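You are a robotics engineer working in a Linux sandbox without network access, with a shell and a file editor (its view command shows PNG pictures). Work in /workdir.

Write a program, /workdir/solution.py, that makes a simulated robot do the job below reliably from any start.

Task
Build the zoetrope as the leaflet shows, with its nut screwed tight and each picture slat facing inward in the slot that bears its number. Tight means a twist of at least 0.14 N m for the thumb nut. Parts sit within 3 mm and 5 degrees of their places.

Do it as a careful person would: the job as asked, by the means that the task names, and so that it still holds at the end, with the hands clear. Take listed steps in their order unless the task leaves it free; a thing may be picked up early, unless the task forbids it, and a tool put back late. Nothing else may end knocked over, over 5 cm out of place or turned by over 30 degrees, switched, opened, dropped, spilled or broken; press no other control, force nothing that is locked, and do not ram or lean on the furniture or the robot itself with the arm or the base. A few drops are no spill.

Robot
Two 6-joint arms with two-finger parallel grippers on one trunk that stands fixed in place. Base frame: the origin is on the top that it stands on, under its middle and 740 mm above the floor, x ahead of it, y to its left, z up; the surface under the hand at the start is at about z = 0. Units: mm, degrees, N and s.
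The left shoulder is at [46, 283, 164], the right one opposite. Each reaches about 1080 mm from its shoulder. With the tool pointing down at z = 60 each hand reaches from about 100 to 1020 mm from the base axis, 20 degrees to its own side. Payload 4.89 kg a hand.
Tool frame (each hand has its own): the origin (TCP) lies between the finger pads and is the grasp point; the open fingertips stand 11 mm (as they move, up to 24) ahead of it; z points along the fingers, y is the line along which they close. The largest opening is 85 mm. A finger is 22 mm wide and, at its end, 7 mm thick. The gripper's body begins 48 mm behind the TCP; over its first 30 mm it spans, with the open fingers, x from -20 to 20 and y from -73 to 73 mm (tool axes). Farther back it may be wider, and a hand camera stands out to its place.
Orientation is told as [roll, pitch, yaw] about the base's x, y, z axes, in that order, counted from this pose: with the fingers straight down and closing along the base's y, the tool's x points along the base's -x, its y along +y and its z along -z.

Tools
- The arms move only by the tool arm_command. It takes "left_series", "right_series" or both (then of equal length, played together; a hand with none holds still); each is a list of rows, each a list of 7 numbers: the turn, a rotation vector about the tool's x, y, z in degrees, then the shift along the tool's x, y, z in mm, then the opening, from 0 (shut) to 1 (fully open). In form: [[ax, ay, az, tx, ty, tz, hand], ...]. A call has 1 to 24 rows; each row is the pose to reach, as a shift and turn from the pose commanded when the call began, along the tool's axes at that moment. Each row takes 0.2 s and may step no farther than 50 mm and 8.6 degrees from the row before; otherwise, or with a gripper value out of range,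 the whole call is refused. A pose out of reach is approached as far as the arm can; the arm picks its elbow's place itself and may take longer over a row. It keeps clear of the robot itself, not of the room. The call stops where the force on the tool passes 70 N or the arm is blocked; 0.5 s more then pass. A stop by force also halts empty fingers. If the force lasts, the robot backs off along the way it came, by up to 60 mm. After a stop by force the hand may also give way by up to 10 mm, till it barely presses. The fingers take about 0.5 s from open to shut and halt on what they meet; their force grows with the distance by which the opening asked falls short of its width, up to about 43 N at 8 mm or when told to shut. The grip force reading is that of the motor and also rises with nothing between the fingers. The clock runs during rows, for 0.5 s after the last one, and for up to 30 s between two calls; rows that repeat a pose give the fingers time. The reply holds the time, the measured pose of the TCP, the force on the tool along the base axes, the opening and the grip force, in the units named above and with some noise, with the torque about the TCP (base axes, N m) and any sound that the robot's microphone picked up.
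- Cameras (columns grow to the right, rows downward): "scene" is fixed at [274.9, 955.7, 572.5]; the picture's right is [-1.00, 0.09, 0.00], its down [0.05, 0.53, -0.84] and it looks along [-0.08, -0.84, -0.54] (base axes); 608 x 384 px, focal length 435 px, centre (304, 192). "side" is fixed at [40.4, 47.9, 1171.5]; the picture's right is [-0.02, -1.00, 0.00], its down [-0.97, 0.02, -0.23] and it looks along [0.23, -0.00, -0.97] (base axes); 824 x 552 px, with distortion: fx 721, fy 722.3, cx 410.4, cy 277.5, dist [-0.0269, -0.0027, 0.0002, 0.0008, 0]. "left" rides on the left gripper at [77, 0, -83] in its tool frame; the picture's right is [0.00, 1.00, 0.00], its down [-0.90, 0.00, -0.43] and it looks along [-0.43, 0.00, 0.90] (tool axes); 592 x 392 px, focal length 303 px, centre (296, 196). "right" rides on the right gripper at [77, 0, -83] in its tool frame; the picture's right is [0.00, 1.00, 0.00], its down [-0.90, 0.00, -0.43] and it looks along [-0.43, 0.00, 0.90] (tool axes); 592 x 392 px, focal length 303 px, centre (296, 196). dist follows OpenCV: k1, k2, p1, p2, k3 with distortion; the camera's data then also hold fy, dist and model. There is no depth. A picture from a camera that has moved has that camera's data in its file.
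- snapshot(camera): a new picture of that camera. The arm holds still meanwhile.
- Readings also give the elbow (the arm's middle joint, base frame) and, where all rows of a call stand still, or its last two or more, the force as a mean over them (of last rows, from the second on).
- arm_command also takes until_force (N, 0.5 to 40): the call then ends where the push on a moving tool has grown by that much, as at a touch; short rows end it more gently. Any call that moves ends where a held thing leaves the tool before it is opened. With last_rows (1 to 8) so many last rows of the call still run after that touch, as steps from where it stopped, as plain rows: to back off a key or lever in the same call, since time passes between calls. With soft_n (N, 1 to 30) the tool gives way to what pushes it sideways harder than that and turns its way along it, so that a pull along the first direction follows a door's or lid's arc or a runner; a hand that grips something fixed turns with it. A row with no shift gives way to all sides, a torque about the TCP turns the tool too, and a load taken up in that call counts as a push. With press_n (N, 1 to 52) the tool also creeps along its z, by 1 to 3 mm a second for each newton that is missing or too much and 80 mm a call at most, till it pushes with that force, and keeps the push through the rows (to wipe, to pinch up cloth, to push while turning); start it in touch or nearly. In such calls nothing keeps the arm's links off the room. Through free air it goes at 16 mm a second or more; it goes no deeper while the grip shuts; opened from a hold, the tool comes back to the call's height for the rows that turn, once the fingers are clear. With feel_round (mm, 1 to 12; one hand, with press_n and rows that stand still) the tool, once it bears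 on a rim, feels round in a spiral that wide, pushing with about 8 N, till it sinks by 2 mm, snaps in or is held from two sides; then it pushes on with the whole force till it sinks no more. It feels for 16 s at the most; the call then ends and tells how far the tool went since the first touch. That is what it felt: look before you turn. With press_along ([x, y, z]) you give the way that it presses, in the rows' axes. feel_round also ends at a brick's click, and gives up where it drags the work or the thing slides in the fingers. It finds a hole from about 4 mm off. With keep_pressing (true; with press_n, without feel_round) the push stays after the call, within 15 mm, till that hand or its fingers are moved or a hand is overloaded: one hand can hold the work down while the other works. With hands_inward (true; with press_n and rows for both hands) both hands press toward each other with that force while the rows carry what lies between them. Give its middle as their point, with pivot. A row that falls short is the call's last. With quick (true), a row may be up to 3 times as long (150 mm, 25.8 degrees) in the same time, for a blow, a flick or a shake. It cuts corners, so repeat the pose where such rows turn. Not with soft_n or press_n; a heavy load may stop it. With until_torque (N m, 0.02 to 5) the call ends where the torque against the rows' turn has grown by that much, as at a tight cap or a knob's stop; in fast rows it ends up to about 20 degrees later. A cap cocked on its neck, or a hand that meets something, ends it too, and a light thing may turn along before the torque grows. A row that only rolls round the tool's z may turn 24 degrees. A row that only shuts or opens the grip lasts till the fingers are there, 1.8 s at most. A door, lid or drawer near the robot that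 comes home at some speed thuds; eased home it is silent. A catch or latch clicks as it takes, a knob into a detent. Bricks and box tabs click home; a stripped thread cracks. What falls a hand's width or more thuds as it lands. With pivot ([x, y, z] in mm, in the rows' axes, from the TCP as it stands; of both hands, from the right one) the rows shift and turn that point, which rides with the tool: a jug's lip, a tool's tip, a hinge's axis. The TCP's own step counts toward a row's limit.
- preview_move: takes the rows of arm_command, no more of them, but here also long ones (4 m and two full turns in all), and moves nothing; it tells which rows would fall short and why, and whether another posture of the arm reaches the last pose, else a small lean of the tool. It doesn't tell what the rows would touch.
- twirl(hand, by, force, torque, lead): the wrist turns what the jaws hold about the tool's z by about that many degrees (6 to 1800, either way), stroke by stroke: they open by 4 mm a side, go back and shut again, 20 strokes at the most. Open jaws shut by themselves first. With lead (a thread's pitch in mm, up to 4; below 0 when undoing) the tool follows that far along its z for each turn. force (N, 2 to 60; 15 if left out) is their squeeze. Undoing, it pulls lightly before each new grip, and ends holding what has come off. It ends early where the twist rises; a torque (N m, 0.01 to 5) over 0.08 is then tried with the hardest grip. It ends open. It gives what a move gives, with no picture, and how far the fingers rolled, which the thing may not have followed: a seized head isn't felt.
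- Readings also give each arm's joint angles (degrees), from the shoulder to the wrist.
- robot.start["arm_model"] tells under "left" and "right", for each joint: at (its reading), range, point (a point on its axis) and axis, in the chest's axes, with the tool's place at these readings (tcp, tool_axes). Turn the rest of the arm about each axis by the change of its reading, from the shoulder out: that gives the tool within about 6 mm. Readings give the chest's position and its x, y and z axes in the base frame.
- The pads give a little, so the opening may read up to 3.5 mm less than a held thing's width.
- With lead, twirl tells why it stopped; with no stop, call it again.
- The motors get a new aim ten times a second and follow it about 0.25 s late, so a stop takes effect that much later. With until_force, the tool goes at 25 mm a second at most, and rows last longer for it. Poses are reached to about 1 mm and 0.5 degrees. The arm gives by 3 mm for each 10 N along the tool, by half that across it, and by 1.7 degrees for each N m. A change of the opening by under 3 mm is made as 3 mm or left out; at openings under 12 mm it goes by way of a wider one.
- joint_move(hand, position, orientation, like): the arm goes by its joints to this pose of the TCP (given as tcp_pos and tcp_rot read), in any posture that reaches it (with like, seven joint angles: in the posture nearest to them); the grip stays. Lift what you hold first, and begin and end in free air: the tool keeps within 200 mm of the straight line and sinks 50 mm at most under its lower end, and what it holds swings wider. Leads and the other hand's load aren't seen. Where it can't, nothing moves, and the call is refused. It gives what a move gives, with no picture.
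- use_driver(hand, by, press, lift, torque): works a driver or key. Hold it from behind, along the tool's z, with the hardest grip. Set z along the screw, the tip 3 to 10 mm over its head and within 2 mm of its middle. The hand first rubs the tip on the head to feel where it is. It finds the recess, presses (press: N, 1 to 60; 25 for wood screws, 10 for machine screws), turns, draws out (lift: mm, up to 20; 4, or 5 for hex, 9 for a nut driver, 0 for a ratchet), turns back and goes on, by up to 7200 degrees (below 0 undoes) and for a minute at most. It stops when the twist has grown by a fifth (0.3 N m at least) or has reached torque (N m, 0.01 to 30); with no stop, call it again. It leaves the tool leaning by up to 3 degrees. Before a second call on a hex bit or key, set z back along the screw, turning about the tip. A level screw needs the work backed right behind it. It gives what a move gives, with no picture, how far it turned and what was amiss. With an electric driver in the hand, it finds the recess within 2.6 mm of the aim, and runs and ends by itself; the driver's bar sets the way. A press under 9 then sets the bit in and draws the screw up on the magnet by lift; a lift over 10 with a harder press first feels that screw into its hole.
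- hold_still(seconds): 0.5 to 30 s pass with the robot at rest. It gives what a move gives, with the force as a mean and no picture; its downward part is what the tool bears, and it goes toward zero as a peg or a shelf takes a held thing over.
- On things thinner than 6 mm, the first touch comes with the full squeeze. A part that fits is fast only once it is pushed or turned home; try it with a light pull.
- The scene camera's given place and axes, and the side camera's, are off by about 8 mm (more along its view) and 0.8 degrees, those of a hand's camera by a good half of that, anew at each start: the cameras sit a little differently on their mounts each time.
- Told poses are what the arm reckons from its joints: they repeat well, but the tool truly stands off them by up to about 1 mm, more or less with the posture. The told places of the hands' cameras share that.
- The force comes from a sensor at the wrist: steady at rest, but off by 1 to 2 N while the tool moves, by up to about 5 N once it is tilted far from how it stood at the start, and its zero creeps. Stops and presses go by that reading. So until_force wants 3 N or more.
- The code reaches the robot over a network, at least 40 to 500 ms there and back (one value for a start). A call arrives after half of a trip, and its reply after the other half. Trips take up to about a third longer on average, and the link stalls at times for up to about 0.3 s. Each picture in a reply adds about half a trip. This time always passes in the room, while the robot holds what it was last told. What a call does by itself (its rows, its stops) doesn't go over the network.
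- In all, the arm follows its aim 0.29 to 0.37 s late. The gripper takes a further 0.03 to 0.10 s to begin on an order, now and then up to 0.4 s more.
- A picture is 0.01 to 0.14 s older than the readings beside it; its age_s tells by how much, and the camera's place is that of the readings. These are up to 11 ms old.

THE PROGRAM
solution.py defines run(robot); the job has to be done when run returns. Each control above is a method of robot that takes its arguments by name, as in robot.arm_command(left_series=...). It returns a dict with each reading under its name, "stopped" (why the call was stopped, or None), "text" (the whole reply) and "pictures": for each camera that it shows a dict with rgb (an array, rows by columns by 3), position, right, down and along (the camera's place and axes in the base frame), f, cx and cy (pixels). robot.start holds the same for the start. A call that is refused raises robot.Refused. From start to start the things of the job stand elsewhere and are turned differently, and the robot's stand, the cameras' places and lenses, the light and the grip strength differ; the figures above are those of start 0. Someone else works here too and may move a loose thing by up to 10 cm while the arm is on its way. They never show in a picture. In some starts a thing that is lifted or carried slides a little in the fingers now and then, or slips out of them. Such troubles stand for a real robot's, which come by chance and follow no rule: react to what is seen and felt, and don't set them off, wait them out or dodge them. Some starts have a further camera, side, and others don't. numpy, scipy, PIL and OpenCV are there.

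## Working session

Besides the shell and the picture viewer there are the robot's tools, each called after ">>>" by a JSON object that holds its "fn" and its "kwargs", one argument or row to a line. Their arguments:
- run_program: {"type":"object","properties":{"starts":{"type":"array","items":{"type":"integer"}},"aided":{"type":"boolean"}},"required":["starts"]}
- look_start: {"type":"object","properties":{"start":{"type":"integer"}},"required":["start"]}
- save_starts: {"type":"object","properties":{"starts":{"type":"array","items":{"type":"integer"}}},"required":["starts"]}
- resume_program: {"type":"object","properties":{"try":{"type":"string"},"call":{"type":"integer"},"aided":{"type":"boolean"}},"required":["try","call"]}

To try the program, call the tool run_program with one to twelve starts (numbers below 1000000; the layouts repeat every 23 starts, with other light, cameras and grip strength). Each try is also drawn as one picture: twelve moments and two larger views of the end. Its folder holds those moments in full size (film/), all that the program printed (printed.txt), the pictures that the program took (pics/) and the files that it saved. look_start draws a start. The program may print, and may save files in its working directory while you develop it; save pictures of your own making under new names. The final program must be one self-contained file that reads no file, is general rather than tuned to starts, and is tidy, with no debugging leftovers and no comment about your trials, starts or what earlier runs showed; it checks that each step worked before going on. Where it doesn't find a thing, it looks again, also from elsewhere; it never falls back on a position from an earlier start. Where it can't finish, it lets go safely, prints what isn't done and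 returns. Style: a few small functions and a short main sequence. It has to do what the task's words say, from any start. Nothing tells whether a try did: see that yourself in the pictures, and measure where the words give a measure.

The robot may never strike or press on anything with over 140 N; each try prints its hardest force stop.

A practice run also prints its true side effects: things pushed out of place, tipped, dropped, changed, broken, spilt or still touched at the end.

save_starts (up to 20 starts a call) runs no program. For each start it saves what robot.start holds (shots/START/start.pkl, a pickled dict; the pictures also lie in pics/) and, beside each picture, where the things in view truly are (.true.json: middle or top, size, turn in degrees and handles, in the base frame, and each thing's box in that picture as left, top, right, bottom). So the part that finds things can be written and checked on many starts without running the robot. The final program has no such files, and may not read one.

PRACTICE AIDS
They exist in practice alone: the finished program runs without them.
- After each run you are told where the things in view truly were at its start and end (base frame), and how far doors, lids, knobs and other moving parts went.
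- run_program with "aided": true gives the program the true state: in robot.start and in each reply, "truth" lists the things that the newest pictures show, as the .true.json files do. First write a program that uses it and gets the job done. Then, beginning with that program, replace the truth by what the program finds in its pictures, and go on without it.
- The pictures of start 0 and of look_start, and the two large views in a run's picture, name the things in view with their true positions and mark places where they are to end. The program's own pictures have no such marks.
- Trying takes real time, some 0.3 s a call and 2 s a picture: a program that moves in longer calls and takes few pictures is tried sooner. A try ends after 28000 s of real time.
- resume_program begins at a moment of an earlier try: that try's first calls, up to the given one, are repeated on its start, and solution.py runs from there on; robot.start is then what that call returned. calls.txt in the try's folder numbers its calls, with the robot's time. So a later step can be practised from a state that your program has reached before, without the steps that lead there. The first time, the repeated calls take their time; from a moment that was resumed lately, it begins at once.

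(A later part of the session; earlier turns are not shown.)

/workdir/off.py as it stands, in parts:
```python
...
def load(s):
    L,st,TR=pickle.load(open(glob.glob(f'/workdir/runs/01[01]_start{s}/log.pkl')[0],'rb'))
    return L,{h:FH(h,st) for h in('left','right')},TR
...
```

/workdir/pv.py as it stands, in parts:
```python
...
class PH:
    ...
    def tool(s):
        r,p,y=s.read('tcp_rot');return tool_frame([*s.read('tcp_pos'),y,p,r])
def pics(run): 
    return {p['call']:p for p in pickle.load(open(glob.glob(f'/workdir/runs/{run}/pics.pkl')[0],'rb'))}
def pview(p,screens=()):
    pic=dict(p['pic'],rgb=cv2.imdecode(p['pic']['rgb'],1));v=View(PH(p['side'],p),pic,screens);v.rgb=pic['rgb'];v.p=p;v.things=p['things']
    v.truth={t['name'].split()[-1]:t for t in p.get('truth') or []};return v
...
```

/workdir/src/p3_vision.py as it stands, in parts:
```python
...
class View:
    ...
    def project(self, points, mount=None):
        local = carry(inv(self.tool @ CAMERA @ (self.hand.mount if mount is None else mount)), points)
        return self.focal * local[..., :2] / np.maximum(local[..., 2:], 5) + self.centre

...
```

```bash
cd /workdir; sed -n 1,360p src/p6*.py
```

```text
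# ---------------------------------------------------------------- getting to know the cameras and the parts

TABLE_MIDDLE = np.array([330, 85])


def above(height, yaw, aside=0):
    """Viewpoints over a thing: about that yaw first, then others, then ones nearer to the table's middle."""
    def viewpoint(place, turn):
        return np.r_[carry(frame(*place, height, yaw + turn), np.array([0, aside, 0])), yaw + turn, 0, 0]

    return lambda thing: [viewpoint((1 - pull) * thing[:2, 3] + pull * TABLE_MIDDLE, turn)
                          for pull in (0, .25) for turn in (0, 25, -25, 60, -60, 120, -120)]


def calibrate(bench, hand, name, height):
    """Finds how the hand's camera sits, by seeing one thing from all round and from two heights."""
    for _ in range(3):
        middle = hand.heading(bench.things[name] @ frame(z=height) @ DOWN)
        views, places = [], []
        for turn, lift, aside in ((-110, 0, 0), (0, 0, 0), (110, 0, 0), (55, 130, -110), (-55, 130, 110)):
            views.append(bench.inspect(hand, name, above(height + lift, middle + turn, aside)))
            places.append(bench.things[name])
        start = places[1].copy()
        start[:3, 3] = np.mean([place[:3, 3] for place in places[:3]], 0)
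        found, support = fit(views, EDGES[name], start, ON_TABLE * [1, 1, 1, name == "drum", 1, 1], 20, tune=True)
        each = [fit([view], EDGES[name], found, [5, 5, 0, 0, 0, 0])[0] for view in views]
        note("calibrate", hand.side, name, found, hand.mount, support, [apart(place, found) for place in each])
        if support > .6 and max(apart(place, found) for place in each) < 1.5:
            hand.calibrated = True
            return bench.put(name, found)
    raise Trouble(f"the {hand.side} camera's views of the {name} don't agree")


def read_rack(bench, hand):
    """The frame and band colour of each slat in the hand's rack."""
    name = f"{hand.side} rack"
    rack, yaw = bench.things[name], yaw_of(bench.things[name])
    lookouts = [[np.r_[carry(rack, np.array([x, -hand.sign * y, 165])), yaw, 0, 0] for y in ys]
                for x, ys in ((-95, (25, 50, 0)), (5, (0, 10)))]
    views = [bench.look_from(hand, poses).unscreened() for poses in lookouts]
    rack = search(views[0], RACK_FRONT, rack, (30, 10), 2, (-3, -1.5, 0, 1.5, 3))[1]
    rack, support = fit(views, RACK_FRONT, rack, ON_TABLE)
    slats = [rack @ place for place in RACK_SLOTS]
    colours = [band_colour([views[k > 1]], slat) for k, slat in enumerate(slats)]
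    note("rack", rack, support)
    if support < .3 or not all(colour.any() for colour in colours):
        raise Trouble(f"the slats in the {name} can't be read")
    bench.put(name, rack)
    return list(zip(slats, colours))


def survey(bench):
    bench.things.clear()
    for hand in bench.hands:
        hand.move(np.r_[hand.pose()[:2], 380, hand.pose()[3:]])
    for hand, parts in ((bench.right, ["hoop"]), (bench.left, ["drum", "foot", "collar", "nut"])):
        view, rack = bench.look_from(hand, [np.r_[LOOKOUTS[hand.side][0], 0]]), f"{hand.side} rack"
        for name in (rack, *parts):
            if not bench.spot(view, name):
                bench.find(name, [hand] if name == rack else bench.hands)
        for number, place in enumerate(RACK_SLOTS, 4 - 3 * hand.sign):  # any numbers will do until they are read
            bench.put(number, bench.things[rack] @ place)
    slats = []
    for hand in bench.hands:
        calibrate(bench, hand, "foot", 150)
        slats += read_rack(bench, hand)
    costs = np.array([unlikeness(colour) for _, colour in slats])
    for k, index in zip(*linear_sum_assignment(costs)):
        if costs[k, index] > .6:
            raise Trouble("a slat's colour fits no number")
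        bench.put(int(index) + 1, slats[k][0])
    bench.built.append("foot")


# ---------------------------------------------------------------- picking up

def grasps(name):
    """(cost, the tool's frame in the thing's) for the ways to take hold of it."""
    def tool(z, pitch=0, back=0):
        return frame(z=z, pitch=pitch) @ frame(z=back) @ DOWN

    kind, turns = kind_of(name), range(0, 360, 15)
    if kind == "slat":
        return [(abs(pitch), frame(yaw=yaw) @ frame(z=72) @ tool(0, pitch, 15))
                for yaw in (90, -90) for pitch in (0, 10, 20, -10, 30)]
    if kind == "stray":
        return [(pitch + abs(x) + 50 * (abs(x) > 12),
                 frame(x, yaw=yaw) @ tool(11 * np.sin(np.radians(pitch)) - 2.5, pitch, finger_tip(47)))
                for x in range(-36, 37, 12) for yaw in (0, 180) for pitch in (0, 15, 30)]
    if kind == "drum":
        return [(abs(pitch - 30) / 2, frame(yaw=yaw) @ frame(pitch / 6) @ tool(z, pitch))
                for yaw in turns for pitch, z in ((15, 33), (25, 33), (35, 33), (45, 32))]
    if kind == "hoop":
        return [(0, frame(yaw=yaw) @ frame(88.5, yaw=side) @ tool(25.5)) for yaw in turns for side in (90, -90)]
    return [(3 * abs(pitch), frame(yaw=yaw) @ frame(pitch / 3.5) @ tool(27 if pitch else 24.5, pitch))
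            for yaw in turns for pitch in (0, 15, -15, 30, -30)]


def room_to_grasp(bench, name, hand, poses):
    lifts = (9 if name == "stray" else 0, 15, 35, 60, 100)  # the fingertips touch what a stray lies on
    room = bench.clearance(hand, poses, GRIPS[kind_of(name)].opening, [name], lifts)
    return min(room, bench.clearance(hand, poses, 0, [name])) if kind_of(name) == "slat" else room


def plan_grasp(bench, name, hands, *places):
    """The hand and the grasp that serve for a thing at each of these places."""
    options = []
    for rank, hand in enumerate(hands):
        for cost, grasp in grasps(name):
            poses = [hand.pose_for(place @ grasp) for place in places]
            options.append((cost + 40 * rank + hand.twist(poses[0]) / 15, hand, poses, grasp))
    hand, _, grasp = bench.choose(options, partial(room_to_grasp, bench, name), f"take the {kind_of(name)}")
    hand.gap = GRIPS[kind_of(name)].opening
    return hand, grasp


def viewpoints(hand, name, grasp):
    """From where to measure a thing that is about to be taken."""
    if kind_of(name) == "slat":
        return lambda slat: [hand.pose_for(slat @ frame(x, y, z) @ DOWN)
                             for x, z in ((-10, 145), (5, 160), (20, 190)) for y in (0, -35, 35, -70, 70)]
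    return lambda thing: [raised(hand.pose_for(thing @ grasp), lift) for lift in (90, 120, 160, 200)]


def reach_for(bench, hand, name, pose):
    """Brings the open fingers down on both sides of a thing."""
    bench.travel(hand, raised(pose, 50))
    hand.move(raised(pose, 38 if kind_of(name) == "slat" else 26))
    if hand.feel(pose, 8) and hand.pose()[2] > pose[2] + (5.5 if name == "stray" else 3):
        raise Trouble(f"the fingers met something on their way to the {kind_of(name)}")


def close_on(hand, name, thing, grasp):
    hand.set_gap(27 if name == "stray" else 0)
    note("closed", name, hand.read("finger_gap"), hand.read("grasp_force"), hand.read("ft_force"))
    if not hand.holds(name):
        hand.release(GRIPS[kind_of(name)].opening)
        raise Trouble(f"the fingers missed the {kind_of(name)}")
    # The fingers centre the thing along their line; across it, it lies as it was found.
    hand.load, hand.grip = name, inv(grasp)
    hand.grip[[0, 2], 3] = (inv(hand.tool()) @ thing)[[0, 2], 3]


def pick_up(bench, hand, name, place, grasp):
    reach_for(bench, hand, name, hand.pose_for(place @ grasp))
    if name == "stray":
        hand.move(raised(hand.pose(), 2.2))  # the fingertips reach further as they shut
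    note("before closing", hand.pose(), hand.read("ft_force"))
    close_on(hand, name, place, grasp)
    note("pic", bench.look(hand) and "closed")
    hand.move(raised(hand.pose(), 55))
    note("pic", bench.look(hand) and "lifted")
    return hand


def take(bench, name, hands=None, targets=()):
    """Picks a thing up, unless it is held already, and returns the hand that holds it."""
    if bench.holder(name):
        return bench.holder(name)
    for _ in range(3):
        planned = bench.things[name]
        hand, grasp = plan_grasp(bench, name, hands or bench.nearest_hands(name), planned, *targets)
        bench.inspect(hand, name, viewpoints(hand, name, grasp))
        if apart(planned, bench.things[name]) < 8 and abs(wrap(yaw_of(planned) - yaw_of(bench.things[name]))) < 5:
            return pick_up(bench, hand, name, bench.things[name], grasp)
    raise Trouble(f"the {kind_of(name)} doesn't stay in its place")


def check_grip(hand, view):
    """Measures anew how the drum or the hoop lies in the fingers."""
    view = view.unscreened()
    freedom = [5, 5, 5, 5 * (hand.load == "drum"), 5, 5]
    found, support = fit([view], EDGES[hand.load], view.tool @ hand.grip, freedom, 14)
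    note("grip", hand.load, hand.grip, "seen", inv(view.tool) @ found, support)
    if support > .35:
        hand.grip = inv(view.tool) @ found


# ---------------------------------------------------------------- putting in place

SPINDLE_TIP, COLLAR_SEAT, DRUM_SEAT, NUT_START, HOOP_SEAT, SLOT_DEPTH = 100, 50, 64, 98, 149, 14
ROUND_PROBES = [(0, 0)] + [radius * frame(yaw=yaw)[:2, 0]
                           for radius, turn in ((1.6, 60), (3.2, 36)) for yaw in range(0, 360, turn)]
SLOT_PROBES = [(0, 0), (1.5, 0), (-1.5, 0), (0, 0), (0, 2), (0, -2), (1.5, 2), (-1.5, 2), (1.5, -2), (-1.5, -2)]


def on_spindle(bench, height):
    return frame(*bench.things["foot"][:2, 3], height)


def place_of(bench, number):
    return bench.things["drum"] @ slot(number)


def bring(bench, hand, target, lift, shun=()):
    """Carries a round part over its place, with the fingers away from some slats; returns how it is turned there."""
    turns = [frame(yaw=yaw) for yaw in range(0, 360, 15)]
    options = [(abs(pose[3] - hand.pose()[3]) / 10 + hand.twist(pose) / 20, hand, [pose], turn)
               for turn in turns for pose in [hand.pose_for(target @ turn @ inv(hand.grip))]
               if all(norm(pose[:2] - bench.things[number][:2, 3]) > 36 for number in shun)]
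    room = partial(bench.clearance, gap=GRIPS[hand.load].opening, ignore=bench.built, lifts=(0, lift))
    _, (pose,), turn = bench.choose(options, room, f"put the {hand.load} on")
    bench.travel(hand, raised(pose, lift))
    return turn


def confirm(bench, hand, name):
    """Measures the foot or the drum from where the hand is, searching for it if it is gone; returns the picture."""
    view = bench.look(hand)
    if not bench.measure(view, name, 9):
        looker = bench.nearest_hands(name, ["nut"])[0]
        bench.inspect(looker, name, above(280, 0))
        raise Trouble(f"the {name} was not where it had been")
    return view


def lower(hand, target, rim, probes, force):
    """Lowers the load into its place; where it stands on the rim, that far up, tries beside it."""
    sunk = max(rim - 12, 7)  # a load that has slid in the fingers meets both rim and seat early
    for x, y in probes:
        pose = hand.pose_for(target @ frame(x, y) @ inv(hand.grip))
        hand.move(raised(pose, max(rim + 3, hand.pose()[2] - pose[2] - 5)))
        hand.feel(pose, force)
        short = hand.pose()[2] - pose[2]
        if 5 < rim - short < sunk:
            hand.feel(raised(hand.pose(), -short), 3 * force)
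            short = hand.pose()[2] - pose[2]
        note("lower", hand.load, (x, y), "short", short)
        if rim - short > sunk:
            return
        rim = max(rim, short)
        hand.move(raised(hand.pose(), rim - short + 4))
    raise Trouble(f"the {kind_of(hand.load)} won't go into its place")


def let_go(bench, hand, place, lift=45):
    name = hand.load
    hand.release(GRIPS[kind_of(name)].opening)
    bench.put(name, place)
    hand.move(raised(hand.pose(), lift))


def build_in(bench, hand, place, lift=45):
    name = hand.load
    try:
        let_go(bench, hand, place, lift)
    finally:
        bench.built.append(name)


def lower_to_table(bench, hand, lie=np.eye(4)):
    """Brings the load down, lying so, where the table has room; returns its frame there."""
    wanted = -150 if hand.load == "nut" else 200 * hand.sign
    yaw = yaw_of(hand.tool() @ hand.grip) - hand.pose()[3]
    options = [(np.hypot(x - 300, y) / 10 + abs(turn) / 15, hand, [hand.pose_for(place @ inv(hand.grip))], place)
               for x, y, turn in product(range(160, 430, 20), range(-300, 301, 20), (0, 90, -90, 180))
               for place in [frame(x, wanted + y, 0, yaw + turn) @ lie]]
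    room = partial(bench.clearance, gap=max(GRIPS[kind_of(hand.load)].opening, 47), lifts=(0, 50))
    _, (pose,), place = bench.choose(options, lambda hand, poses: room(hand, poses) - 10, "put it down")
    bench.travel(hand, raised(pose, 25))
    hand.feel(pose, 5)
    return place


def lower_to_rack(bench, hand):
    """Brings a slat back into its slot, or at least down onto the rack; returns its frame there."""
    place = bench.things[hand.load]
    bench.travel(hand, raised(hand.pose_for(place @ inv(hand.grip)), 40))
    try:
        lower(hand, place, SLOT_DEPTH, SLOT_PROBES, 3)
    except Trouble:
        if not hand.load:
            raise
        hand.feel(raised(hand.pose(), -20), 3)
    return place


def set_down(bench, hand):
    let_go(bench, hand, (lower_to_rack if kind_of(hand.load) == "slat" else lower_to_table)(bench, hand))


# ---------------------------------------------------------------- a slat that has fallen over

def find_tipped(bench, number):
    """The slat's frame, if it has only tipped sideways, in or beside its slot."""
    home, hand = bench.things[number], bench.nearest_hands(number)[0]
    views = [bench.look_from(hand, above(height, yaw_of(home))(home @ frame(x, -hand.sign * y))).unscreened()
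             for x, y, height in ((-10, 0, 150), (-40, 80, 190))]
    tipped, support = see_tipped(views, number, home)
    note("found stray", tipped @ frame(z=47.5), "tipped", support)
    return tipped if support > .6 else None


def take_by_top(bench, number, tipped):
    """Takes it in the usual way, if it stands steep and free enough for that."""
    if tilt_of(tipped) > 45:
        return False
    try:
        hand, grasp = plan_grasp(bench, number, bench.nearest_hands(number), tipped, place_of(bench, number))
    except Trouble:
        return False
    pick_up(bench, hand, number, tipped, grasp)
    bench.missing = None
    return True


def lift_tipped(bench, number, tipped):
    """Picks it up by its faces, clear of a neighbour that it leans on."""
    hand, back = bench.nearest_hands(number)[0], frame(z=15) @ DOWN
    options = [(abs(z - 48) + abs(pitch), hand, [hand.pose_for(point @ frame(yaw=turn, pitch=pitch) @ back)])
               for z in range(8, 89, 8) for point in [frame(*carry(tipped, np.array([0, 0, z])), yaw_of(tipped))]
               for turn in (90, -90) for pitch in (0, 15, -15)]
    _, (pose,) = bench.choose(options, partial(room_to_grasp, bench, number), "lift the slat")
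    hand.gap = GRIPS["slat"].opening
    pick_up(bench, hand, number, tipped, inv(tipped) @ tool_frame(pose))


def lay_flat(bench, hand):
    """Leans the lifted slat on the table, so that it sinks flat as the fingers leave it."""
    slat = hand.tool() @ hand.grip
    lie = frame(pitch=25) @ frame(yaw=-yaw_of(slat)) @ slat
    points = carry(lie, SURFACE["slat"])
    bench.things["stray"] = lower_to_table(bench, hand, frame(*-points.mean(0)[:2], -points[:, 2].min()) @ lie)
    hand.release(60)
    hand.move(raised(hand.pose(), 55))


def find_stray(bench, number):
    """Looks where the slat slipped, where it was last seen and round its rack; tells whether it lies face up."""
    rack = bench.things["left rack" if bench.things[number][1, 3] > 85 else "right rack"]
    places = [bench.slips[name] for name in ("stray", number) if name in bench.slips]
    places += [bench.things.pop("stray", bench.things[number]), rack, frame(0, 170 * np.sign(rack[1, 3])) @ rack]
    for _ in range(6):
        place = places.pop(0)
        hand = bench.left if place[1, 3] > bench.things["drum"][1, 3] else bench.right
        over = frame(max(place[0, 3], 200), np.clip(place[1, 3], -340, 340))
        views = [bench.look_from(hand, above(230, hand.heading(over @ DOWN) + turn)(over)) for turn in (-110, 0, 110)]
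        for view in views:
            view.hidden |= view.mask(placed(bench.things["drum"], SOLID["drum"]))
        support, stray, face_up = see_stray(views, number, place)
        note("found stray", stray, face_up, support)
        if support > .6 and norm((stray - place)[:2, 3]) < 80:
            roll = np.degrees(stray[2, 1])  # a slat is too narrow to show a small one
            bench.things["stray"] = stray @ frame(roll=-roll if abs(roll) < 7 else 0)
            bench.slips.clear()
            return face_up
        if support > .6:
            places.insert(0, stray)
        if not places:
            break
    bench.missing = None
    raise Trouble(f"slat {number} is nowhere to be seen")


def room_to_pinch(bench, hand, stray):
    poses = [hand.pose_for(stray @ grasp) for cost, grasp in grasps("stray") if cost < 50]
    room = max((room_to_grasp(bench, "stray", hand, [pose]) for pose in poses if hand.twist(pose) < 166), default=0)
    return min(room, (norm(stray[:2, 3] - hand.base[:2]) - 180) / 7)  # the arm can't fold up further
```

```bash
cd /workdir; sed -n 361,700p src/p6*.py
```

```text
def ways_out(bench, hand):
    """The shifts by which the stray can slide to where there is room to pinch it, each with that room."""
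    stray, things = bench.things["stray"], np.vstack([bench.surfaces(["stray"]), bench.fixtures()])
    for reach, turn in product((30, 60, 90), range(0, 360, 30)):
        shift = reach * frame(yaw=turn)[:3, 0]
        rooms = [distance(placed(frame(*shift * k / 6) @ stray, [STRAY_SWEEP])[0], things) for k in range(7)]
        if min(rooms) > min(rooms[0], 2) - 1:
            yield shift, room_to_pinch(bench, hand, frame(*shift) @ stray)


def drag_out(bench):
    """Slides the stray out of a tight spot, under the tips of the shut fingers."""
    hands, tops = bench.nearest_hands("stray"), carry(bench.things["stray"], grid((0, -28, 28), [0], [3]))
    starts = [(60 * rank + norm(top - tops[0]) / 2 + pitch / 2 + hand.twist(start) / 15, hand, start)
              for (rank, hand), top, yaw, pitch in product(enumerate(hands), tops, range(0, 360, 15), (0, 20, 40))
              for tips in [frame(*top, yaw, pitch) @ frame(-11 * (pitch > 0), 0, finger_tip(0))]
              for start in [hand.pose_for(tips @ DOWN)]]
    options = [(cost + norm(shift) / 3 + 10 * max(0, 8 - room), hand, [start, start + [*shift, 0, 0, 0]])
               for shift, room in ways_out(bench, hands[0]) if room > 5 for cost, hand, start in starts]
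    hand, (start, end) = bench.choose(options, lambda hand, poses: bench.clearance(
        hand, [*poses, np.mean(poses, 0)], 0, ["stray"], (6, 40, 80)), "free the slat")
    hand.gap = 0
    reach_for(bench, hand, "stray", start)
    path = waypoints(hand.pose(), [hand.pose() + end - start], 6, 8)
    hand.call("arm_command", **hand.rows(hand.pose(), path), press_n=5, press_along=(-hand.tool()[2, :3]).tolist())
    note("dragged", end - start, hand.pose() - end, hand.read("ft_force"))
    bench.things["stray"] = frame(*(end - start)[:3]) @ bench.things["stray"]
    hand.move(raised(hand.pose(), 55))


def room_to_receive(bench, taker, number, *places):
    """The room that the hand will have to take the slat at these places, with its arm not too folded."""
    ways = [[taker.pose_for(place @ grasp) for place in places] for cost, grasp in grasps(number) if cost == 0]
    return max((room_to_grasp(bench, number, taker, way) for way in ways
                if all(taker.twist(pose) < 166 and norm(taker.wrist(tool_frame(pose))) > 185 for pose in way)),
               default=0)


def offer(bench, giver, number, face_up):
    """Holds one end of the stray out to the other hand, well beside the drum.

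    Returns the slat's frame and that hand's grasp, if this end is the top.
    """
    def places(pose):  # the picture of a slat that is face down is looked at from below
        slat = tool_frame(pose) @ giver.grip @ LYING @ frame(yaw=0 if face_up else 180)
        return slat @ frame(0 if face_up else -90, 0, 125), slat, place_of(bench, number)

    def room(hand, poses):
        own = bench.clearance(hand, poses)
        return min(own, room_to_receive(bench, taker, number, *places(poses[0]))) if own > 0 else own

    taker = bench.other(giver)
    lean = np.degrees(np.arccos(-giver.grip[2, 0])) / 2  # of both hands, away from each other
    options = [(rise + abs(bearing) / 2 + turn / 2 - reach / 5, giver, [giver.pose_for(stray @ inv(giver.grip))])
               for rise, bearing, turn, reach in product((85, 145), range(-30, 91, 15), (0, 15, 30, 45), (230, 175))
               for place in [bench.things["drum"][:2, 3] + reach * frame(yaw=(90 + bearing) * giver.sign)[:2, 0]]
               for stray in [frame(*place, rise + 2 * lean, -(90 + turn) * giver.sign, lean - 90)]]
    _, (pose,) = bench.choose(options, room, "hand the slat over")
    bench.go(giver, pose)
    approach, slat, target = places(giver.pose())
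    _, grasp = plan_grasp(bench, number, [taker], approach, slat, target)
    bench.go(taker, taker.pose_for(approach @ grasp))
    if face_up or band_colour([bench.look(taker).unscreened()], slat) @ hue(number) > .25:
        return slat, grasp


def hand_over(bench, giver, number, face_up):
    taker = bench.other(giver)
    offered = offer(bench, giver, number, face_up)
    if not offered:
        giver.grip = giver.grip @ frame(yaw=180)
        offered = offer(bench, giver, number, face_up)
    if not offered:
        raise Trouble(f"slat {number} doesn't show in the fingers")
    slat, grasp = offered
    taker.move(*(taker.pose_for(slat @ frame(z=z) @ grasp) for z in (110, 42)))
    taker.feel(taker.pose_for(slat @ grasp), 5)
    close_on(taker, number, slat, grasp)
    giver.release(60)
    del bench.things["stray"]
    bench.missing = None
    taker.move(taker.pose_for(taker.tool() @ frame(z=-110)))
    bench.park(giver)


def take_stray(bench, number):
    """One hand picks the fallen slat up by its long edges, and the other takes it from there by its top."""
    face_up = find_stray(bench, number)
    try:
        giver, grasp = plan_grasp(bench, "stray", bench.nearest_hands("stray"), bench.things["stray"])
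    except Trouble:
        drag_out(bench)
        raise
    pick_up(bench, giver, "stray", bench.things["stray"], grasp)
    if abs(carry(grasp, np.array([0, 0, finger_tip(47)]))[0]) > 18:
        raise Trouble("the slat is held too near its end to be handed over")
    hand_over(bench, giver, number, face_up)


def rescue(bench, number):
    """Gets a slat that has fallen over into a hand again, by its top."""
    if bench.holder("stray"):
        bench.park(bench.other(bench.holder("stray")))
        set_down(bench, bench.holder("stray"))
    if "stray" not in bench.things and not bench.holder(number):
        tipped = find_tipped(bench, number)
        if tipped is not None:
            if take_by_top(bench, number, tipped):
                return
            lift_tipped(bench, number, tipped)
    if bench.holder(number):
        lay_flat(bench, bench.holder(number))
    take_stray(bench, number)


# ---------------------------------------------------------------- the leaflet's steps

def thread_on(bench, hand, seat, turn):
    """Lowers the collar or the drum over the spindle until it rests on its seat, and lets go."""
    target = on_spindle(bench, seat) @ turn
    lower(hand, target, SPINDLE_TIP - seat, ROUND_PROBES, 5)
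    if not hand.feel(raised(hand.pose(), -4), 5) and not hand.feel(raised(hand.pose(), -8), 5):
        raise Trouble(f"the {hand.load} finds no seat")
    return target


def mount_collar(bench):
    hand = take(bench, "collar", [bench.left, bench.right])
    turn = bring(bench, hand, on_spindle(bench, COLLAR_SEAT), 65)
    confirm(bench, hand, "foot")
    target = thread_on(bench, hand, COLLAR_SEAT, turn)
    confirm(bench, hand, "foot")
    if apart(target, on_spindle(bench, COLLAR_SEAT)) > 4:
        raise Trouble("the collar is beside the spindle")
    build_in(bench, hand, on_spindle(bench, COLLAR_SEAT), 70)


def hold_nut(bench):
    """Gets the nut into the right hand, square to the fingers."""
    if bench.slips.pop("nut", None) is not None:
        bench.find("nut", [bench.right, bench.left])
    for _ in range(3):
        hand = take(bench, "nut", [hand for hand in (bench.right, bench.left) if not hand.load])
        if hand is bench.right and abs(hand.grip[2, 2]) > .995:
            return hand
        set_down(bench, hand)
    raise Trouble("the nut can't be taken squarely")


def mount_drum(bench):
    if not bench.holder("drum"):  # once mounted, the drum may overhang the nut
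        hold_nut(bench)
    bench.inspect(bench.nearest_hands("drum", ["nut"])[0], "foot", above(150, 0))
    hand = take(bench, "drum", [bench.left])
    turn = bring(bench, hand, on_spindle(bench, DRUM_SEAT), 55)
    check_grip(hand, bench.look(hand))
    build_in(bench, hand, thread_on(bench, hand, DRUM_SEAT, turn), 70)


def start_nut(bench):
    """Sets the nut on the spindle's tip so that it has found the thread."""
    hand = hold_nut(bench)
    turn = bring(bench, hand, on_spindle(bench, NUT_START), 25)
    confirm(bench, hand, "drum")
    for x, y in ROUND_PROBES[:7]:
        pose = hand.pose_for(on_spindle(bench, NUT_START) @ turn @ frame(x, y) @ inv(hand.grip))
        hand.move(raised(pose, 14))
        if not hand.feel(raised(pose, -6), 4):
            raise Trouble("the nut misses the spindle")
        felt = hand.stay(press_n=8, feel_round=3)
        note("nut felt", (x, y), hand.pose() - pose)
        if "two sides" in str(felt):
            hand.load = None
            bench.put("nut", hand.tool() @ hand.grip)
            return bench.built.append("nut")
        hand.move(raised(hand.pose(), 10))
        confirm(bench, hand, "drum")
    raise Trouble("the nut doesn't find the thread")


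def tighten_nut(bench):
    hand = bench.right
    start = hand.pose_for(bench.things["nut"] @ inv(hand.grip))
    if hand.pose()[2] > start[2] + 5:
        hand.set_gap(GRIPS["nut"].opening)
        reach_for(bench, hand, "nut", start)
    for _ in range(7):
        stopped = hand.call("twirl", hand=hand.side, by=720, lead=1.25, force=20, torque=.2)
        note("twirl", hand.pose() - start, stopped)
        if "torque asked for" in str(stopped) and abs(hand.readings["fingers rolled"]) < 20:
            hand.set_gap(GRIPS["nut"].opening)
            return hand.move(raised(hand.pose(), 50))
    raise Trouble("the nut doesn't get tight")


def tune_cameras(bench):
    for hand in bench.hands:
        calibrate(bench, hand, "drum", 180)


def set_slat(bench, number):
    if bench.missing:
        rescue(bench, number)
    hand = take(bench, number, targets=[place_of(bench, number)])
    bench.travel(hand, raised(hand.pose_for(place_of(bench, number) @ inv(hand.grip)), SLOT_DEPTH + 25))
    confirm(bench, hand, "drum")
    target = place_of(bench, number)
    try:
        lower(hand, target, SLOT_DEPTH, SLOT_PROBES, 3)
    except Trouble:
        if hand.load:  # it may have turned in the fingers, and is best taken anew
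            set_down(bench, hand)
        raise
    build_in(bench, hand, target)


def overhead_views(bench, hand):
    """Two pictures straight down the drum's axis, between the open fingers."""
    hand.gap, views = 85, []
    for turn in (-45, 45):
        eye = on_spindle(bench, 345)
        yaw = hand.heading(eye @ DOWN) + turn
        tools = [eye @ frame(yaw=yaw + more, pitch=25) @ DOWN @ frame(*-CAMERA[:3, 3]) for more in (0, 20, -20, 180)]
        views.append(bench.look_from(hand, [hand.pose_for(tool) for tool in tools]))
    return views


def seen_leans(view, slat, number):
    """The leans (degrees outward) at which the slat's band has an edge in the picture."""
    edges = band_edge(against_cream(number), 20)
    fits = [fit([view], edges, slat @ frame(pitch=lean), [0, 0, 0, 0, 5, 0], 4) for lean in (-4, -2, 0, 2, 4)]
    return [np.degrees((inv(slat) @ found)[0, 2]) for found, support in fits if support > .6]


def slat_leans(bench, views):
    """Checks that each slat shows its picture in its own slot; tells by how many degrees each leans outward."""
    seen = {number: [] for number in range(1, 13)}
    for view in views:
        bench.measure(view, "drum", 9)
        for number in seen:
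            seen[number] += seen_leans(view.unscreened(), bench.things[number], number)
    for number in seen:
        if not seen[number]:
            raise Trouble(f"slat {number} doesn't show in its slot")
    note("leans", [min(leans) for leans in seen.values()])
    return {number: min(leans) for number, leans in seen.items()}  # any greater one is the band's upper edge


def push_upright(bench, number, side):
    """Eases a slat's top back with one finger's pad; side is 1 if it leans outward and -1 if inward."""
    hand, grasp = plan_grasp(bench, number, bench.nearest_hands("drum"), bench.things[number])
    hand.gap = 30
    top = bench.things[number] @ frame(z=22)
    reach_for(bench, hand, number, hand.pose_for(top @ grasp))
    play = (hand.read("finger_gap") - GRIPS["slat"].width) / 2
    near, upright, clear = (hand.pose_for(top @ frame(side * (room - play)) @ grasp) for room in (9, .3, 4))
    hand.move(near)
    hand.move(upright, upright, upright, step=1.5)
    note("push", number, side, side * (inv(top) @ hand.tool() @ inv(grasp))[0, 3] + play, hand.side)
    hand.move(clear, raised(clear, 30))


def straighten_slats(bench):
    """A slat can tip in the play of its slot, and then stands in the hoop's way. Returns those that still lean."""
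    for done in range(12):
        leans = slat_leans(bench, overhead_views(bench, bench.nearest_hands("drum")[0]))
        leaning = [number for number, lean in leans.items() if not -1.8 < lean < 1.1]
        if max(leans.values()) < 1.1 and len(leaning) <= done // 2 or done == 11:
            return leaning
        for number in leaning:
            push_upright(bench, number, np.sign(leans[number]))


def mount_hoop(bench):
    if bench.things["hoop"][2, 3] > DRUM_SEAT:
        take(bench, "hoop")
    leaning = straighten_slats(bench)
    hand = take(bench, "hoop")
    turn = bring(bench, hand, on_spindle(bench, HOOP_SEAT), 35, leaning)
    check_grip(hand, confirm(bench, hand, "drum"))
    grip, seat = hand.grip, on_spindle(bench, HOOP_SEAT) @ turn
    pose = hand.pose_for(seat @ inv(grip))
    hand.move(raised(pose, 22))
    hand.feel(pose, 3, step=1.2)
    check_grip(hand, bench.look(hand))
    note("hoop", hand.tool() @ hand.grip, seat)
    if apart(hand.tool() @ hand.grip, seat) > 4 or tilt_of(inv(grip) @ hand.grip) > 3:
        raise Trouble("the hoop doesn't go over the slats")
    let_go(bench, hand, seat)
    see_hoop(bench, overhead_views(bench, hand))


def see_hoop(bench, views):
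    """Checks that the hoop sits on the slats; tells how far it lies off their middle."""
    views, seat = [view.unscreened() for view in views], on_spindle(bench, HOOP_SEAT)
    hoop, support = fit(views, EDGES["hoop"], seat, [5, 5, 5, 0, 0, 0], 14)
    note("hoop seen", hoop, seat, support)
    if support < .4 or hoop[2, 3] > HOOP_SEAT + 3.5 or apart(hoop, seat) > 7:
        bench.put("hoop", fit(views, EDGES["hoop"], seat, [5, 5, 5, 0, 3, 3], 20)[0])
        raise Trouble("the hoop doesn't sit on the slats")
    return (hoop - seat)[:2, 3]


def squeeze(bench, number):
    """One finger reaches under the hoop and pushes a slat upright, while the other keeps the hoop in its place."""
    def pose(hand, turn, gap, slack=.5):
        hoop_edge = bench.things[number] @ frame(11 + slack, 0, 99, pitch=-20)
        return hand.pose_for(hoop_edge @ frame(-gap / 2, 0, finger_tip(gap) - 14, turn) @ DOWN)

    options = [(40 * rank + hand.twist(start) / 15, hand, [start], turn)
               for rank, hand in enumerate(bench.nearest_hands("drum"))
               for turn in (90, -90) for start in [pose(hand, turn, 42, 6)]]
    room = partial(bench.clearance, gap=42, lifts=(0, 30))
    hand, (start,), turn = bench.choose(options, room, f"reach slat {number}")
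    hand.gap = 42
    reach_for(bench, hand, number, start)
    for gap in np.linspace(34, 18.3, 6):
        hand.gap = gap
        hand.move(pose(hand, turn, gap))
        note("squeeze", number, hand.gap, hand.read("finger_gap"), hand.pose() - pose(hand, turn, hand.gap), hand.read("ft_force"))
    hand.set_gap(40)
    hand.move(raised(hand.pose(), 50))


def true_up(bench):
    """Under the hoop a slat can only lean inward; the hoop itself may lie a little off the middle."""
    for limit in (1.5, 1.5, 2, 2, 2.5, 2.5, 3):
        views = overhead_views(bench, bench.nearest_hands("drum")[0])
        leaning = [number for number, lean in slat_leans(bench, views).items() if lean < -limit]
        shift = see_hoop(bench, views)
        if not leaning and norm(shift) < limit:
            return
        for number in leaning or [max(range(1, 13), key=lambda number: bench.things[number][:2, 0] @ shift)]:
            squeeze(bench, number)
    raise Trouble("the slats don't stay upright")
```

```bash
cd /workdir; ls runs | tail -15; cat lg.sh; grep -n "STEP starting\|STEP the drum" runs/060_start234/log.txt; sed -n '/STEP the drum/,$p' runs/060_start234/log.txt | cut -c1-230 | head -90
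```

```text
057_start187
058_start191
059_start184
060_start230
060_start231
060_start232
060_start233
060_start234
060_start235
060_start236
060_start237
060_start238
060_start239
060_start240
060_start241
#!/bin/bash
# short view of a run's log
grep -E "found stray|TROUBLE|DROPPED|chose (free|take the|hold|lift|put it)|closed|dragged|lower|BUG" runs/$1/log.txt | cut -c1-${2:-150} | tail -${3:-30}
58:115 #87 STEP the drum
107:196 #153 STEP starting the nut
115 #87 STEP the drum
119 #90 chose take the nut right [224.0 63.8 24.5 60.0 0.00 0.00] cost 0.21 room 23.9
119 #91 chose get a view right [224.0 63.8 114.5 60.0 0.00 0.00] cost 0 room 69.5
125 #94 measure nut right <[220.3 63.8 0.00 0.00 0.00 0.00]> support 0.56 moved 3.65
130 #98 feel right [-0.15 0.67 0.40 -0.20 -0.20 0.20] [-0.40 0.40 0.60] None
130 #98 before closing [220.2 64.5 24.9 59.8 -0.20 0.20] [-0.40 0.40 0.60]
132 #99 closed nut 29.6 34.0 [-0.50 0.30 0.60]
132 #100 pic closed
134 #102 pic lifted
136 #103 reply arm_command [heard: thud stopped in row 7 (right hand): the held thing left the tool; the commanded pose is now the measured one]
136 #105 TROUBLE Trouble('the nut slipped out of the fingers') [0 0]
136 #106 chose get a view right [420.0 -170.0 380.0 -0.00 25.0 0.00] cost 0 room 157.9
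141 #109 spot nut right <[264.0 92.7 0.00 0.00 0.00 0.00]> 0.99
141 #110 chose take the nut right [264.0 92.7 24.5 30.0 0.00 0.00] cost 30.2 room 2.47
141 #111 chose get a view right [264.0 92.7 114.5 30.0 0.00 0.00] cost 0 room 66.1
147 #114 measure nut right <[267.3 89.1 0.00 0.00 0.00 0.00]> support 0.62 moved 4.87
152 #118 feel right [-0.04 -0.02 -0.40 -0.00 0.00 -0.30] [-0.20 0.30 0.30] None
152 #118 before closing [267.3 89.1 24.1 30.0 0.00 -0.30] [-0.20 0.30 0.30]
154 #119 closed nut 28.9 34.4 [-0.20 0.40 0.70]
154 #120 pic closed
155 #122 pic lifted
161 #125 chose get a view left [341.4 131.4 150.0 0.00 0.00 0.00] cost 0 room 36.4
166 #128 measure foot left <[341.7 131.7 0.00 0.00 0.00 0.00]> support 0.91 moved 0.40
166 #128 unreachable left [[257.1 494.9 33.0 120.0 35.0 0.00]]
166 #128 unreachable left [[255.9 493.9 33.0 135.0 35.0 0.00]]
166 #128 unreachable left [[254.9 492.7 33.0 150.0 35.0 0.00]]
166 #129 chose take the drum left [265.6 488.3 33.0 -15.0 35.0 0.00] cost 5.32 room 13.1
166 #130 chose get a view left [265.6 488.3 123.0 -15.0 35.0 0.00] cost 0 room 13.1
172 #133 measure drum left <[257.5 489.7 0.00 -6.31 0.00 0.00]> support 0.98 moved 2.47
172 #133 unreachable left [[253.9 494.3 33.0 128.7 35.0 0.00]]
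172 #133 unreachable left [[252.8 493.2 33.0 143.7 35.0 0.00]]
172 #133 unreachable left [[254.9 493.0 33.0 128.7 25.0 0.00]]
172 #134 chose take the drum left [263.0 487.6 33.0 -21.3 35.0 0.00] cost 5.61 room 17.4
172 #135 chose get a view left [263.0 487.6 123.0 -21.3 35.0 0.00] cost 0 room 17.4
175 #137 measure drum left <[257.7 489.8 0.00 -6.30 0.00 0.00]> support 0.96 moved 0.20
180 #140 feel left [0.27 -0.21 -0.10 -0.00 -0.10 0.10] [-0.70 0.50 1.40] None
180 #140 before closing [263.4 487.5 32.9 -21.3 34.9 0.10] [-0.70 0.50 1.40]
181 #141 closed drum 26.9 34.7 [-0.70 -0.70 1.30]
181 #142 truth-in-hand drum [-0.22 0.24 -0.15] tilt 0 0.22 at [263.5 487.6 32.9] gap 26.9
181 #142 pic closed
183 #144 truth-in-hand drum [0.03 0.06 0.17] tilt 0 0.08 at [263.0 487.6 88.0] gap 26.9
183 #144 pic lifted
183 #145 chose put the drum on left [347.2 128.5 96.9 -30.0 35.0 -0.00] cost 1.00 room 22.7
188 #147 truth-in-hand!! drum [-4.17 0.29 4.94] tilt 0 0.22 at [346.9 128.8 152.3] gap 26.9
188 #148 truth-in-hand!! drum [-4.58 -0.58 4.65] tilt 0 0.22 at [346.9 128.8 152.3] gap 26.9
188 #148 grip drum <[-13.7 0.00 30.6 161.9 33.6 169.7]> seen <[-17.6 -0.44 35.1 162.3 33.1 170.1]> 0.96
192 #150 feel left [0.21 0.10 0.33 -0.20 -0.09 -0.06] [-0.20 -0.30 -0.80] None
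192 #150 lower drum [0 0] short 0.33
193 #151 feel left [-0.10 0.00 4.00 0.00 0.00 0.00] [0.50 0.00 -1.70] stopped in row 1 (left hand): the force on the tool changed by as much as was asked; the commanded pose now lies on the row's line, as far along as the tool got
196 #153 STEP starting the nut
201 #156 chose put the nut on right [341.6 131.7 122.5 -0.00 0.00 0.00] cost 2.58 room 79.9
206 #159 measure drum right <[341.2 132.2 64.0 -14.9 0.00 0.00]> support 0.94 moved 0.69
209 #161 feel right [0.51 -0.28 5.60 0.10 -0.30 0.10] [0.00 0.40 0.70] stopped in row 3 (right hand): the force on the tool changed by as much as was asked; the commanded pose now lies on the row's line, as far along as the tool g
213 #162 reply arm_command [the right tool went since the first touch: [-0.7, -0.1, -6.0] stopped in row 3 (right hand): it sank and bears again, or is held from two sides; the commanded pose is now the measured one]
213 #162 nut felt [0 0] [-0.29 -0.38 -6.50 0.10 0.40 0.00]
213 #162 STEP tightening the nut
266 #163 reply twirl [fingers rolled: 720.0 strokes: 6]
266 #163 twirl [0.60 0.50 -0.70 0.30 0.10 -0.40] None
318 #164 reply twirl [fingers rolled: 720.0 strokes: 6]
318 #164 twirl [1.20 0.30 -1.30 0.50 0.40 0.10] None
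371 #165 reply twirl [fingers rolled: 720.0 strokes: 6]
371 #165 twirl [1.30 0.20 -1.70 0.30 0.70 0.10] None
423 #166 reply twirl [fingers rolled: 720.0 strokes: 6]
423 #166 twirl [1.60 0.40 -0.90 -0.20 1.10 -0.20] None
476 #167 reply twirl [fingers rolled: 720.0 strokes: 6]
476 #167 twirl [2.10 0.60 -0.40 -0.20 0.90 -0.10] None
528 #168 reply twirl [fingers rolled: 720.0 strokes: 6]
528 #168 twirl [1.70 0.90 0.80 -0.10 0.50 -0.50] None
582 #169 reply twirl [fingers rolled: 720.0 strokes: 6]
582 #169 twirl [1.50 0.70 1.60 -0.20 0.80 -0.60] None
582 #171 TROUBLE Trouble("the nut doesn't get tight") [0 0]
585 #172 feel right [-0.20 -0.40 -0.40 0.00 0.00 0.00] [0.40 -0.20 -17.3] None
591 #177 feel right [0.20 -0.20 17.4 -0.20 -0.00 -0.30] [0.60 -0.90 1.50] stopped in row 3 (right hand): the force on the tool changed by as much as was asked; the commanded pose now lies on the row's line, as far along as the too
591 #179 TROUBLE Trouble('the fingers met something on their way to the nut') [0 0]
594 #180 feel right [-0.10 -0.20 0.80 0.00 0.00 0.20] [0.00 0.10 -0.40] None
599 #184 feel right [-0.10 -0.20 17.9 -0.10 -0.00 -0.00] [0.10 -1.10 1.20] stopped in row 3 (right hand): the force on the tool changed by as much as was asked; the commanded pose now lies on the row's line, as far along as the to
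599 #186 TROUBLE Trouble('the fingers met something on their way to the nut') [0 0]
602 #187 feel right [-0.20 0.30 -0.10 0.00 -0.10 0.20] [0.10 0.10 -0.20] None
608 #191 feel right [0.80 -0.30 17.8 -0.10 -0.10 -0.00] [-0.30 -0.40 1.50] stopped in row 3 (right hand): the force on the tool changed by as much as was asked; the commanded pose now lies on the row's line, as far along as the to
608 #193 TROUBLE Trouble('the fingers met something on their way to the nut') [0 0]
611 #194 feel right [-0.40 -0.50 0.10 0.00 0.00 0.20] [-0.30 0.30 0.00] None
616 #198 feel right [0.30 -0.10 17.9 -0.10 -0.00 -0.10] [-0.10 -0.90 1.40] stopped in row 3 (right hand): the force on the tool changed by as much as was asked; the commanded pose now lies on the row's line, as far along as the to
616 #200 TROUBLE Trouble('the fingers met something on their way to the nut') [0 0]
619 #201 feel right [-0.20 -0.30 -0.30 0.00 0.00 0.20] [0.30 -0.30 0.00] None
624 #205 feel right [0.40 -0.20 17.7 -0.10 -0.00 -0.00] [-0.30 -0.90 1.00] stopped in row 3 (right hand): the force on the tool changed by as much as was asked; the commanded pose now lies on the row's line, as far along as the to
624 #207 TROUBLE Trouble('the fingers met something on their way to the nut') [0 0]
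628 #208 feel right [-0.20 0.00 -0.20 -0.00 0.00 0.10] [0.20 -0.20 -0.30] None
633 #212 feel right [0.50 0.00 17.8 0.20 -0.00 -0.10] [0.40 -1.40 0.80] stopped in row 3 (right hand): the force on the tool changed by as much as was asked; the commanded pose now lies on the row's line, as far along as the tool 
633 #214 TROUBLE Trouble('the fingers met something on their way to the nut') [0 0]
636 #215 feel right [-0.60 -0.20 0.00 0.00 0.00 0.20] [0.20 0.30 -0.60] None
```

```bash
cd /workdir; for d in runs/060_start23{0,1,2,3,5,6} ; do echo $d; grep -E "nut felt|twirl \[|went since" $d/log.txt | grep -v "reply twirl"| cut -c1-130; done; cat pv.py; python3 - <<'E'
import pickle
P=pickle.load(open('runs/060_start234/pics.pkl','rb'))
for p in P:
    if p['call']>90 and p['call']<182:
        print(p['call'],p['side'],[(t['name'],t['centre'],t['tilt'],t['yaw']) for t in (p['truth'] or []) if 'nut' in t['name']])
E
ls runs/060_start234 runs/060_start234/film
```

```text
runs/060_start230
169 #143 reply arm_command [the right tool went since the first touch: [-0.1, -1.0, 0.1] stopped in row 3 (right hand): it sank an
169 #143 nut felt [0 0] [-0.22 -1.02 -0.50 -0.10 0.10 0.70]
220 #144 twirl [0.50 0.00 -3.20 0.40 -0.20 0.90] None
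274 #145 twirl [-0.30 -0.30 -5.50 0.40 -0.10 1.20] None
327 #146 twirl [-0.40 -0.80 -7.60 0.70 -0.10 1.20] None
340 #147 twirl [-0.50 -0.50 -7.50 -20.5 0.60 0.20] the twist at the wrist rose to the torque asked for
runs/060_start231
277 #199 reply arm_command [the right tool went since the first touch: [0.1, 0.0, -0.4] stopped in row 3 (right hand): it sank and
277 #199 nut felt [0 0] [-0.09 -0.28 -0.90 -0.40 -0.10 0.20]
328 #200 twirl [-0.50 -0.10 -2.30 0.10 -0.70 0.10] None
380 #201 twirl [-0.20 -0.30 -5.10 0.00 -1.40 -0.00] None
438 #202 twirl [-0.50 -0.60 -7.40 64.9 -1.60 -1.60] the twist at the wrist rose to the torque asked for
451 #203 twirl [-0.20 -0.50 -7.30 61.3 -1.60 -0.80] the twist at the wrist rose to the torque asked for
runs/060_start232
208 #142 reply arm_command [the right tool went since the first touch: [-0.2, 0.0, -0.2] stopped in row 3 (right hand): it sank an
208 #142 nut felt [0 0] [-1.00 -0.30 -0.00 -0.50 -0.20 0.20]
259 #143 twirl [1.90 -0.10 -2.10 -0.10 -0.70 -0.50] None
312 #144 twirl [1.00 -0.10 -5.00 0.00 -0.50 -0.70] None
372 #145 twirl [1.10 -0.10 -6.90 64.0 0.20 -1.10] the twist at the wrist rose to the torque asked for
384 #146 twirl [1.30 0.10 -7.10 60.8 0.10 -0.70] the twist at the wrist rose to the torque asked for
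runs/060_start233
182 #141 reply arm_command [the right tool went since the first touch: [0.0, -0.1, 0.0] stopped in row 3 (right hand): it sank and
182 #141 nut felt [0 0] [-0.57 -0.07 -0.70 -0.10 -0.10 0.10]
231 #142 twirl [1.00 0.00 -2.90 0.40 -0.60 0.30] None
282 #143 twirl [0.40 -0.40 -5.20 0.70 -0.50 0.50] None
340 #144 twirl [0.60 -0.30 -8.10 65.6 -0.80 -1.20] the twist at the wrist rose to the torque asked for
352 #145 twirl [0.60 -0.30 -7.90 62.7 -0.80 -1.00] the twist at the wrist rose to the torque asked for
runs/060_start235
234 #140 reply arm_command [the right tool went since the first touch: [0.0, -0.1, 0.0] stopped in row 3 (right hand): it sank and
234 #140 nut felt [0 0] [-0.56 0.06 -0.10 -0.30 0.00 0.10]
286 #141 twirl [0.40 -0.10 -3.20 0.10 -0.10 0.50] None
340 #142 twirl [1.00 -0.50 -5.20 0.80 -0.30 0.70] None
402 #143 twirl [0.10 -0.50 -7.50 65.4 -0.60 -0.30] the twist at the wrist rose to the torque asked for
414 #144 twirl [0.00 -0.60 -7.40 63.0 -0.70 -0.20] the twist at the wrist rose to the torque asked for
runs/060_start236
214 #177 reply arm_command [the right tool went since the first touch: [-0.1, -0.2, -0.2] stopped in row 3 (right hand): it sank a
214 #177 nut felt [0 0] [0.19 -0.75 -0.10 0.30 -0.20 0.30]
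263 #178 twirl [-0.40 -0.20 -2.00 -0.00 -1.00 0.30] None
314 #179 twirl [-0.80 -0.50 -4.90 -0.60 -1.00 0.20] None
370 #180 twirl [-0.60 0.10 -8.60 64.6 -1.20 -1.20] the twist at the wrist rose to the torque asked for
381 #181 twirl [-0.60 0.00 -8.50 62.6 -1.30 -1.00] the twist at the wrist rose to the torque asked for
from off import *
class PH:
    def __init__(s,side,p):
        s.side=side;s.mount,s.load,s.grip,s.camera_bias=p['hands'][side][:4];s.state=p['state'];s.calibrated=True;s.sign=1 if side=='left' else -1
    def read(s,k): return s.state[s.side+'_'+k]
    def tool(s):
        r,p,y=s.read('tcp_rot');return tool_frame([*s.read('tcp_pos'),y,p,r])
def pics(run): 
    return {p['call']:p for p in pickle.load(open(glob.glob(f'/workdir/runs/{run}/pics.pkl')[0],'rb'))}
def pview(p,screens=()):
    pic=dict(p['pic'],rgb=cv2.imdecode(p['pic']['rgb'],1));v=View(PH(p['side'],p),pic,screens);v.rgb=pic['rgb'];v.p=p;v.things=p['things']
    v.truth={t['name'].split()[-1]:t for t in p.get('truth') or []};return v
if __name__=='__main__':
    P=pics(sys.argv[1]);cs=[int(c) for c in sys.argv[2:]] or list(P)
    ims=[]
    for c in cs:
        im=draw(pview(P[c]),[],1);cv2.putText(im,str(c),(5,20),0,.7,(0,255,255),2);ims.append(im)
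    sheet(ims,min(len(ims),2 if len(ims)<5 else 3))
94 right []
100 right []
102 right []
104 left []
105 right []
109 right []
114 right []
120 right []
122 right []
128 left []
133 left []
137 left []
142 left []
144 left []
148 left []
159 right []
170 left []
171 right []
178 left []
179 right []
runs/060_start234:
calls.txt
film
film.png
log.txt
pics
pics.pkl
printed.txt
solution.py

runs/060_start234/film:
00_0s.png
01_27s.png
02_45s.png
03_70s.png
04_90s.png
05_114s.png
06_134s.png
07_168s.png
08_198s.png
09_371s.png
10_529s.png
11_664s.png
```

```bash
cd /workdir; export OMP_NUM_THREADS=1; python3 - <<'E'
from pv import *
P=pics('060_start234')
ims=[]
for c in (94,100,114,120,159,171):
    im=cv2.imdecode(P[c]['pic']['rgb'],1)[:,:,::-1]
    v=pview(P[c])
    if c in (94,114):
        px=v.project(P[c]['things']['nut'][:3,3][None]+[0,0,8])[0]
    else: px=v.project((v.tool@np.array([0,0,15,1]))[None,:3])[0]
    x,y=px.astype(int); r=60
    im=cv2.copyMakeBorder(np.ascontiguousarray(im),r,r,r,r,0)[y:y+2*r,x:x+2*r]
    im=cv2.resize(im,None,fx=4,fy=4,interpolation=cv2.INTER_CUBIC);cv2.putText(im,str(c),(5,20),0,.7,(0,255,255),2);ims.append(im)
cv2.imwrite('v/a.png',np.vstack([np.hstack(ims[:3]),np.hstack(ims[3:])]))
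E
```

```text
(no output)
```

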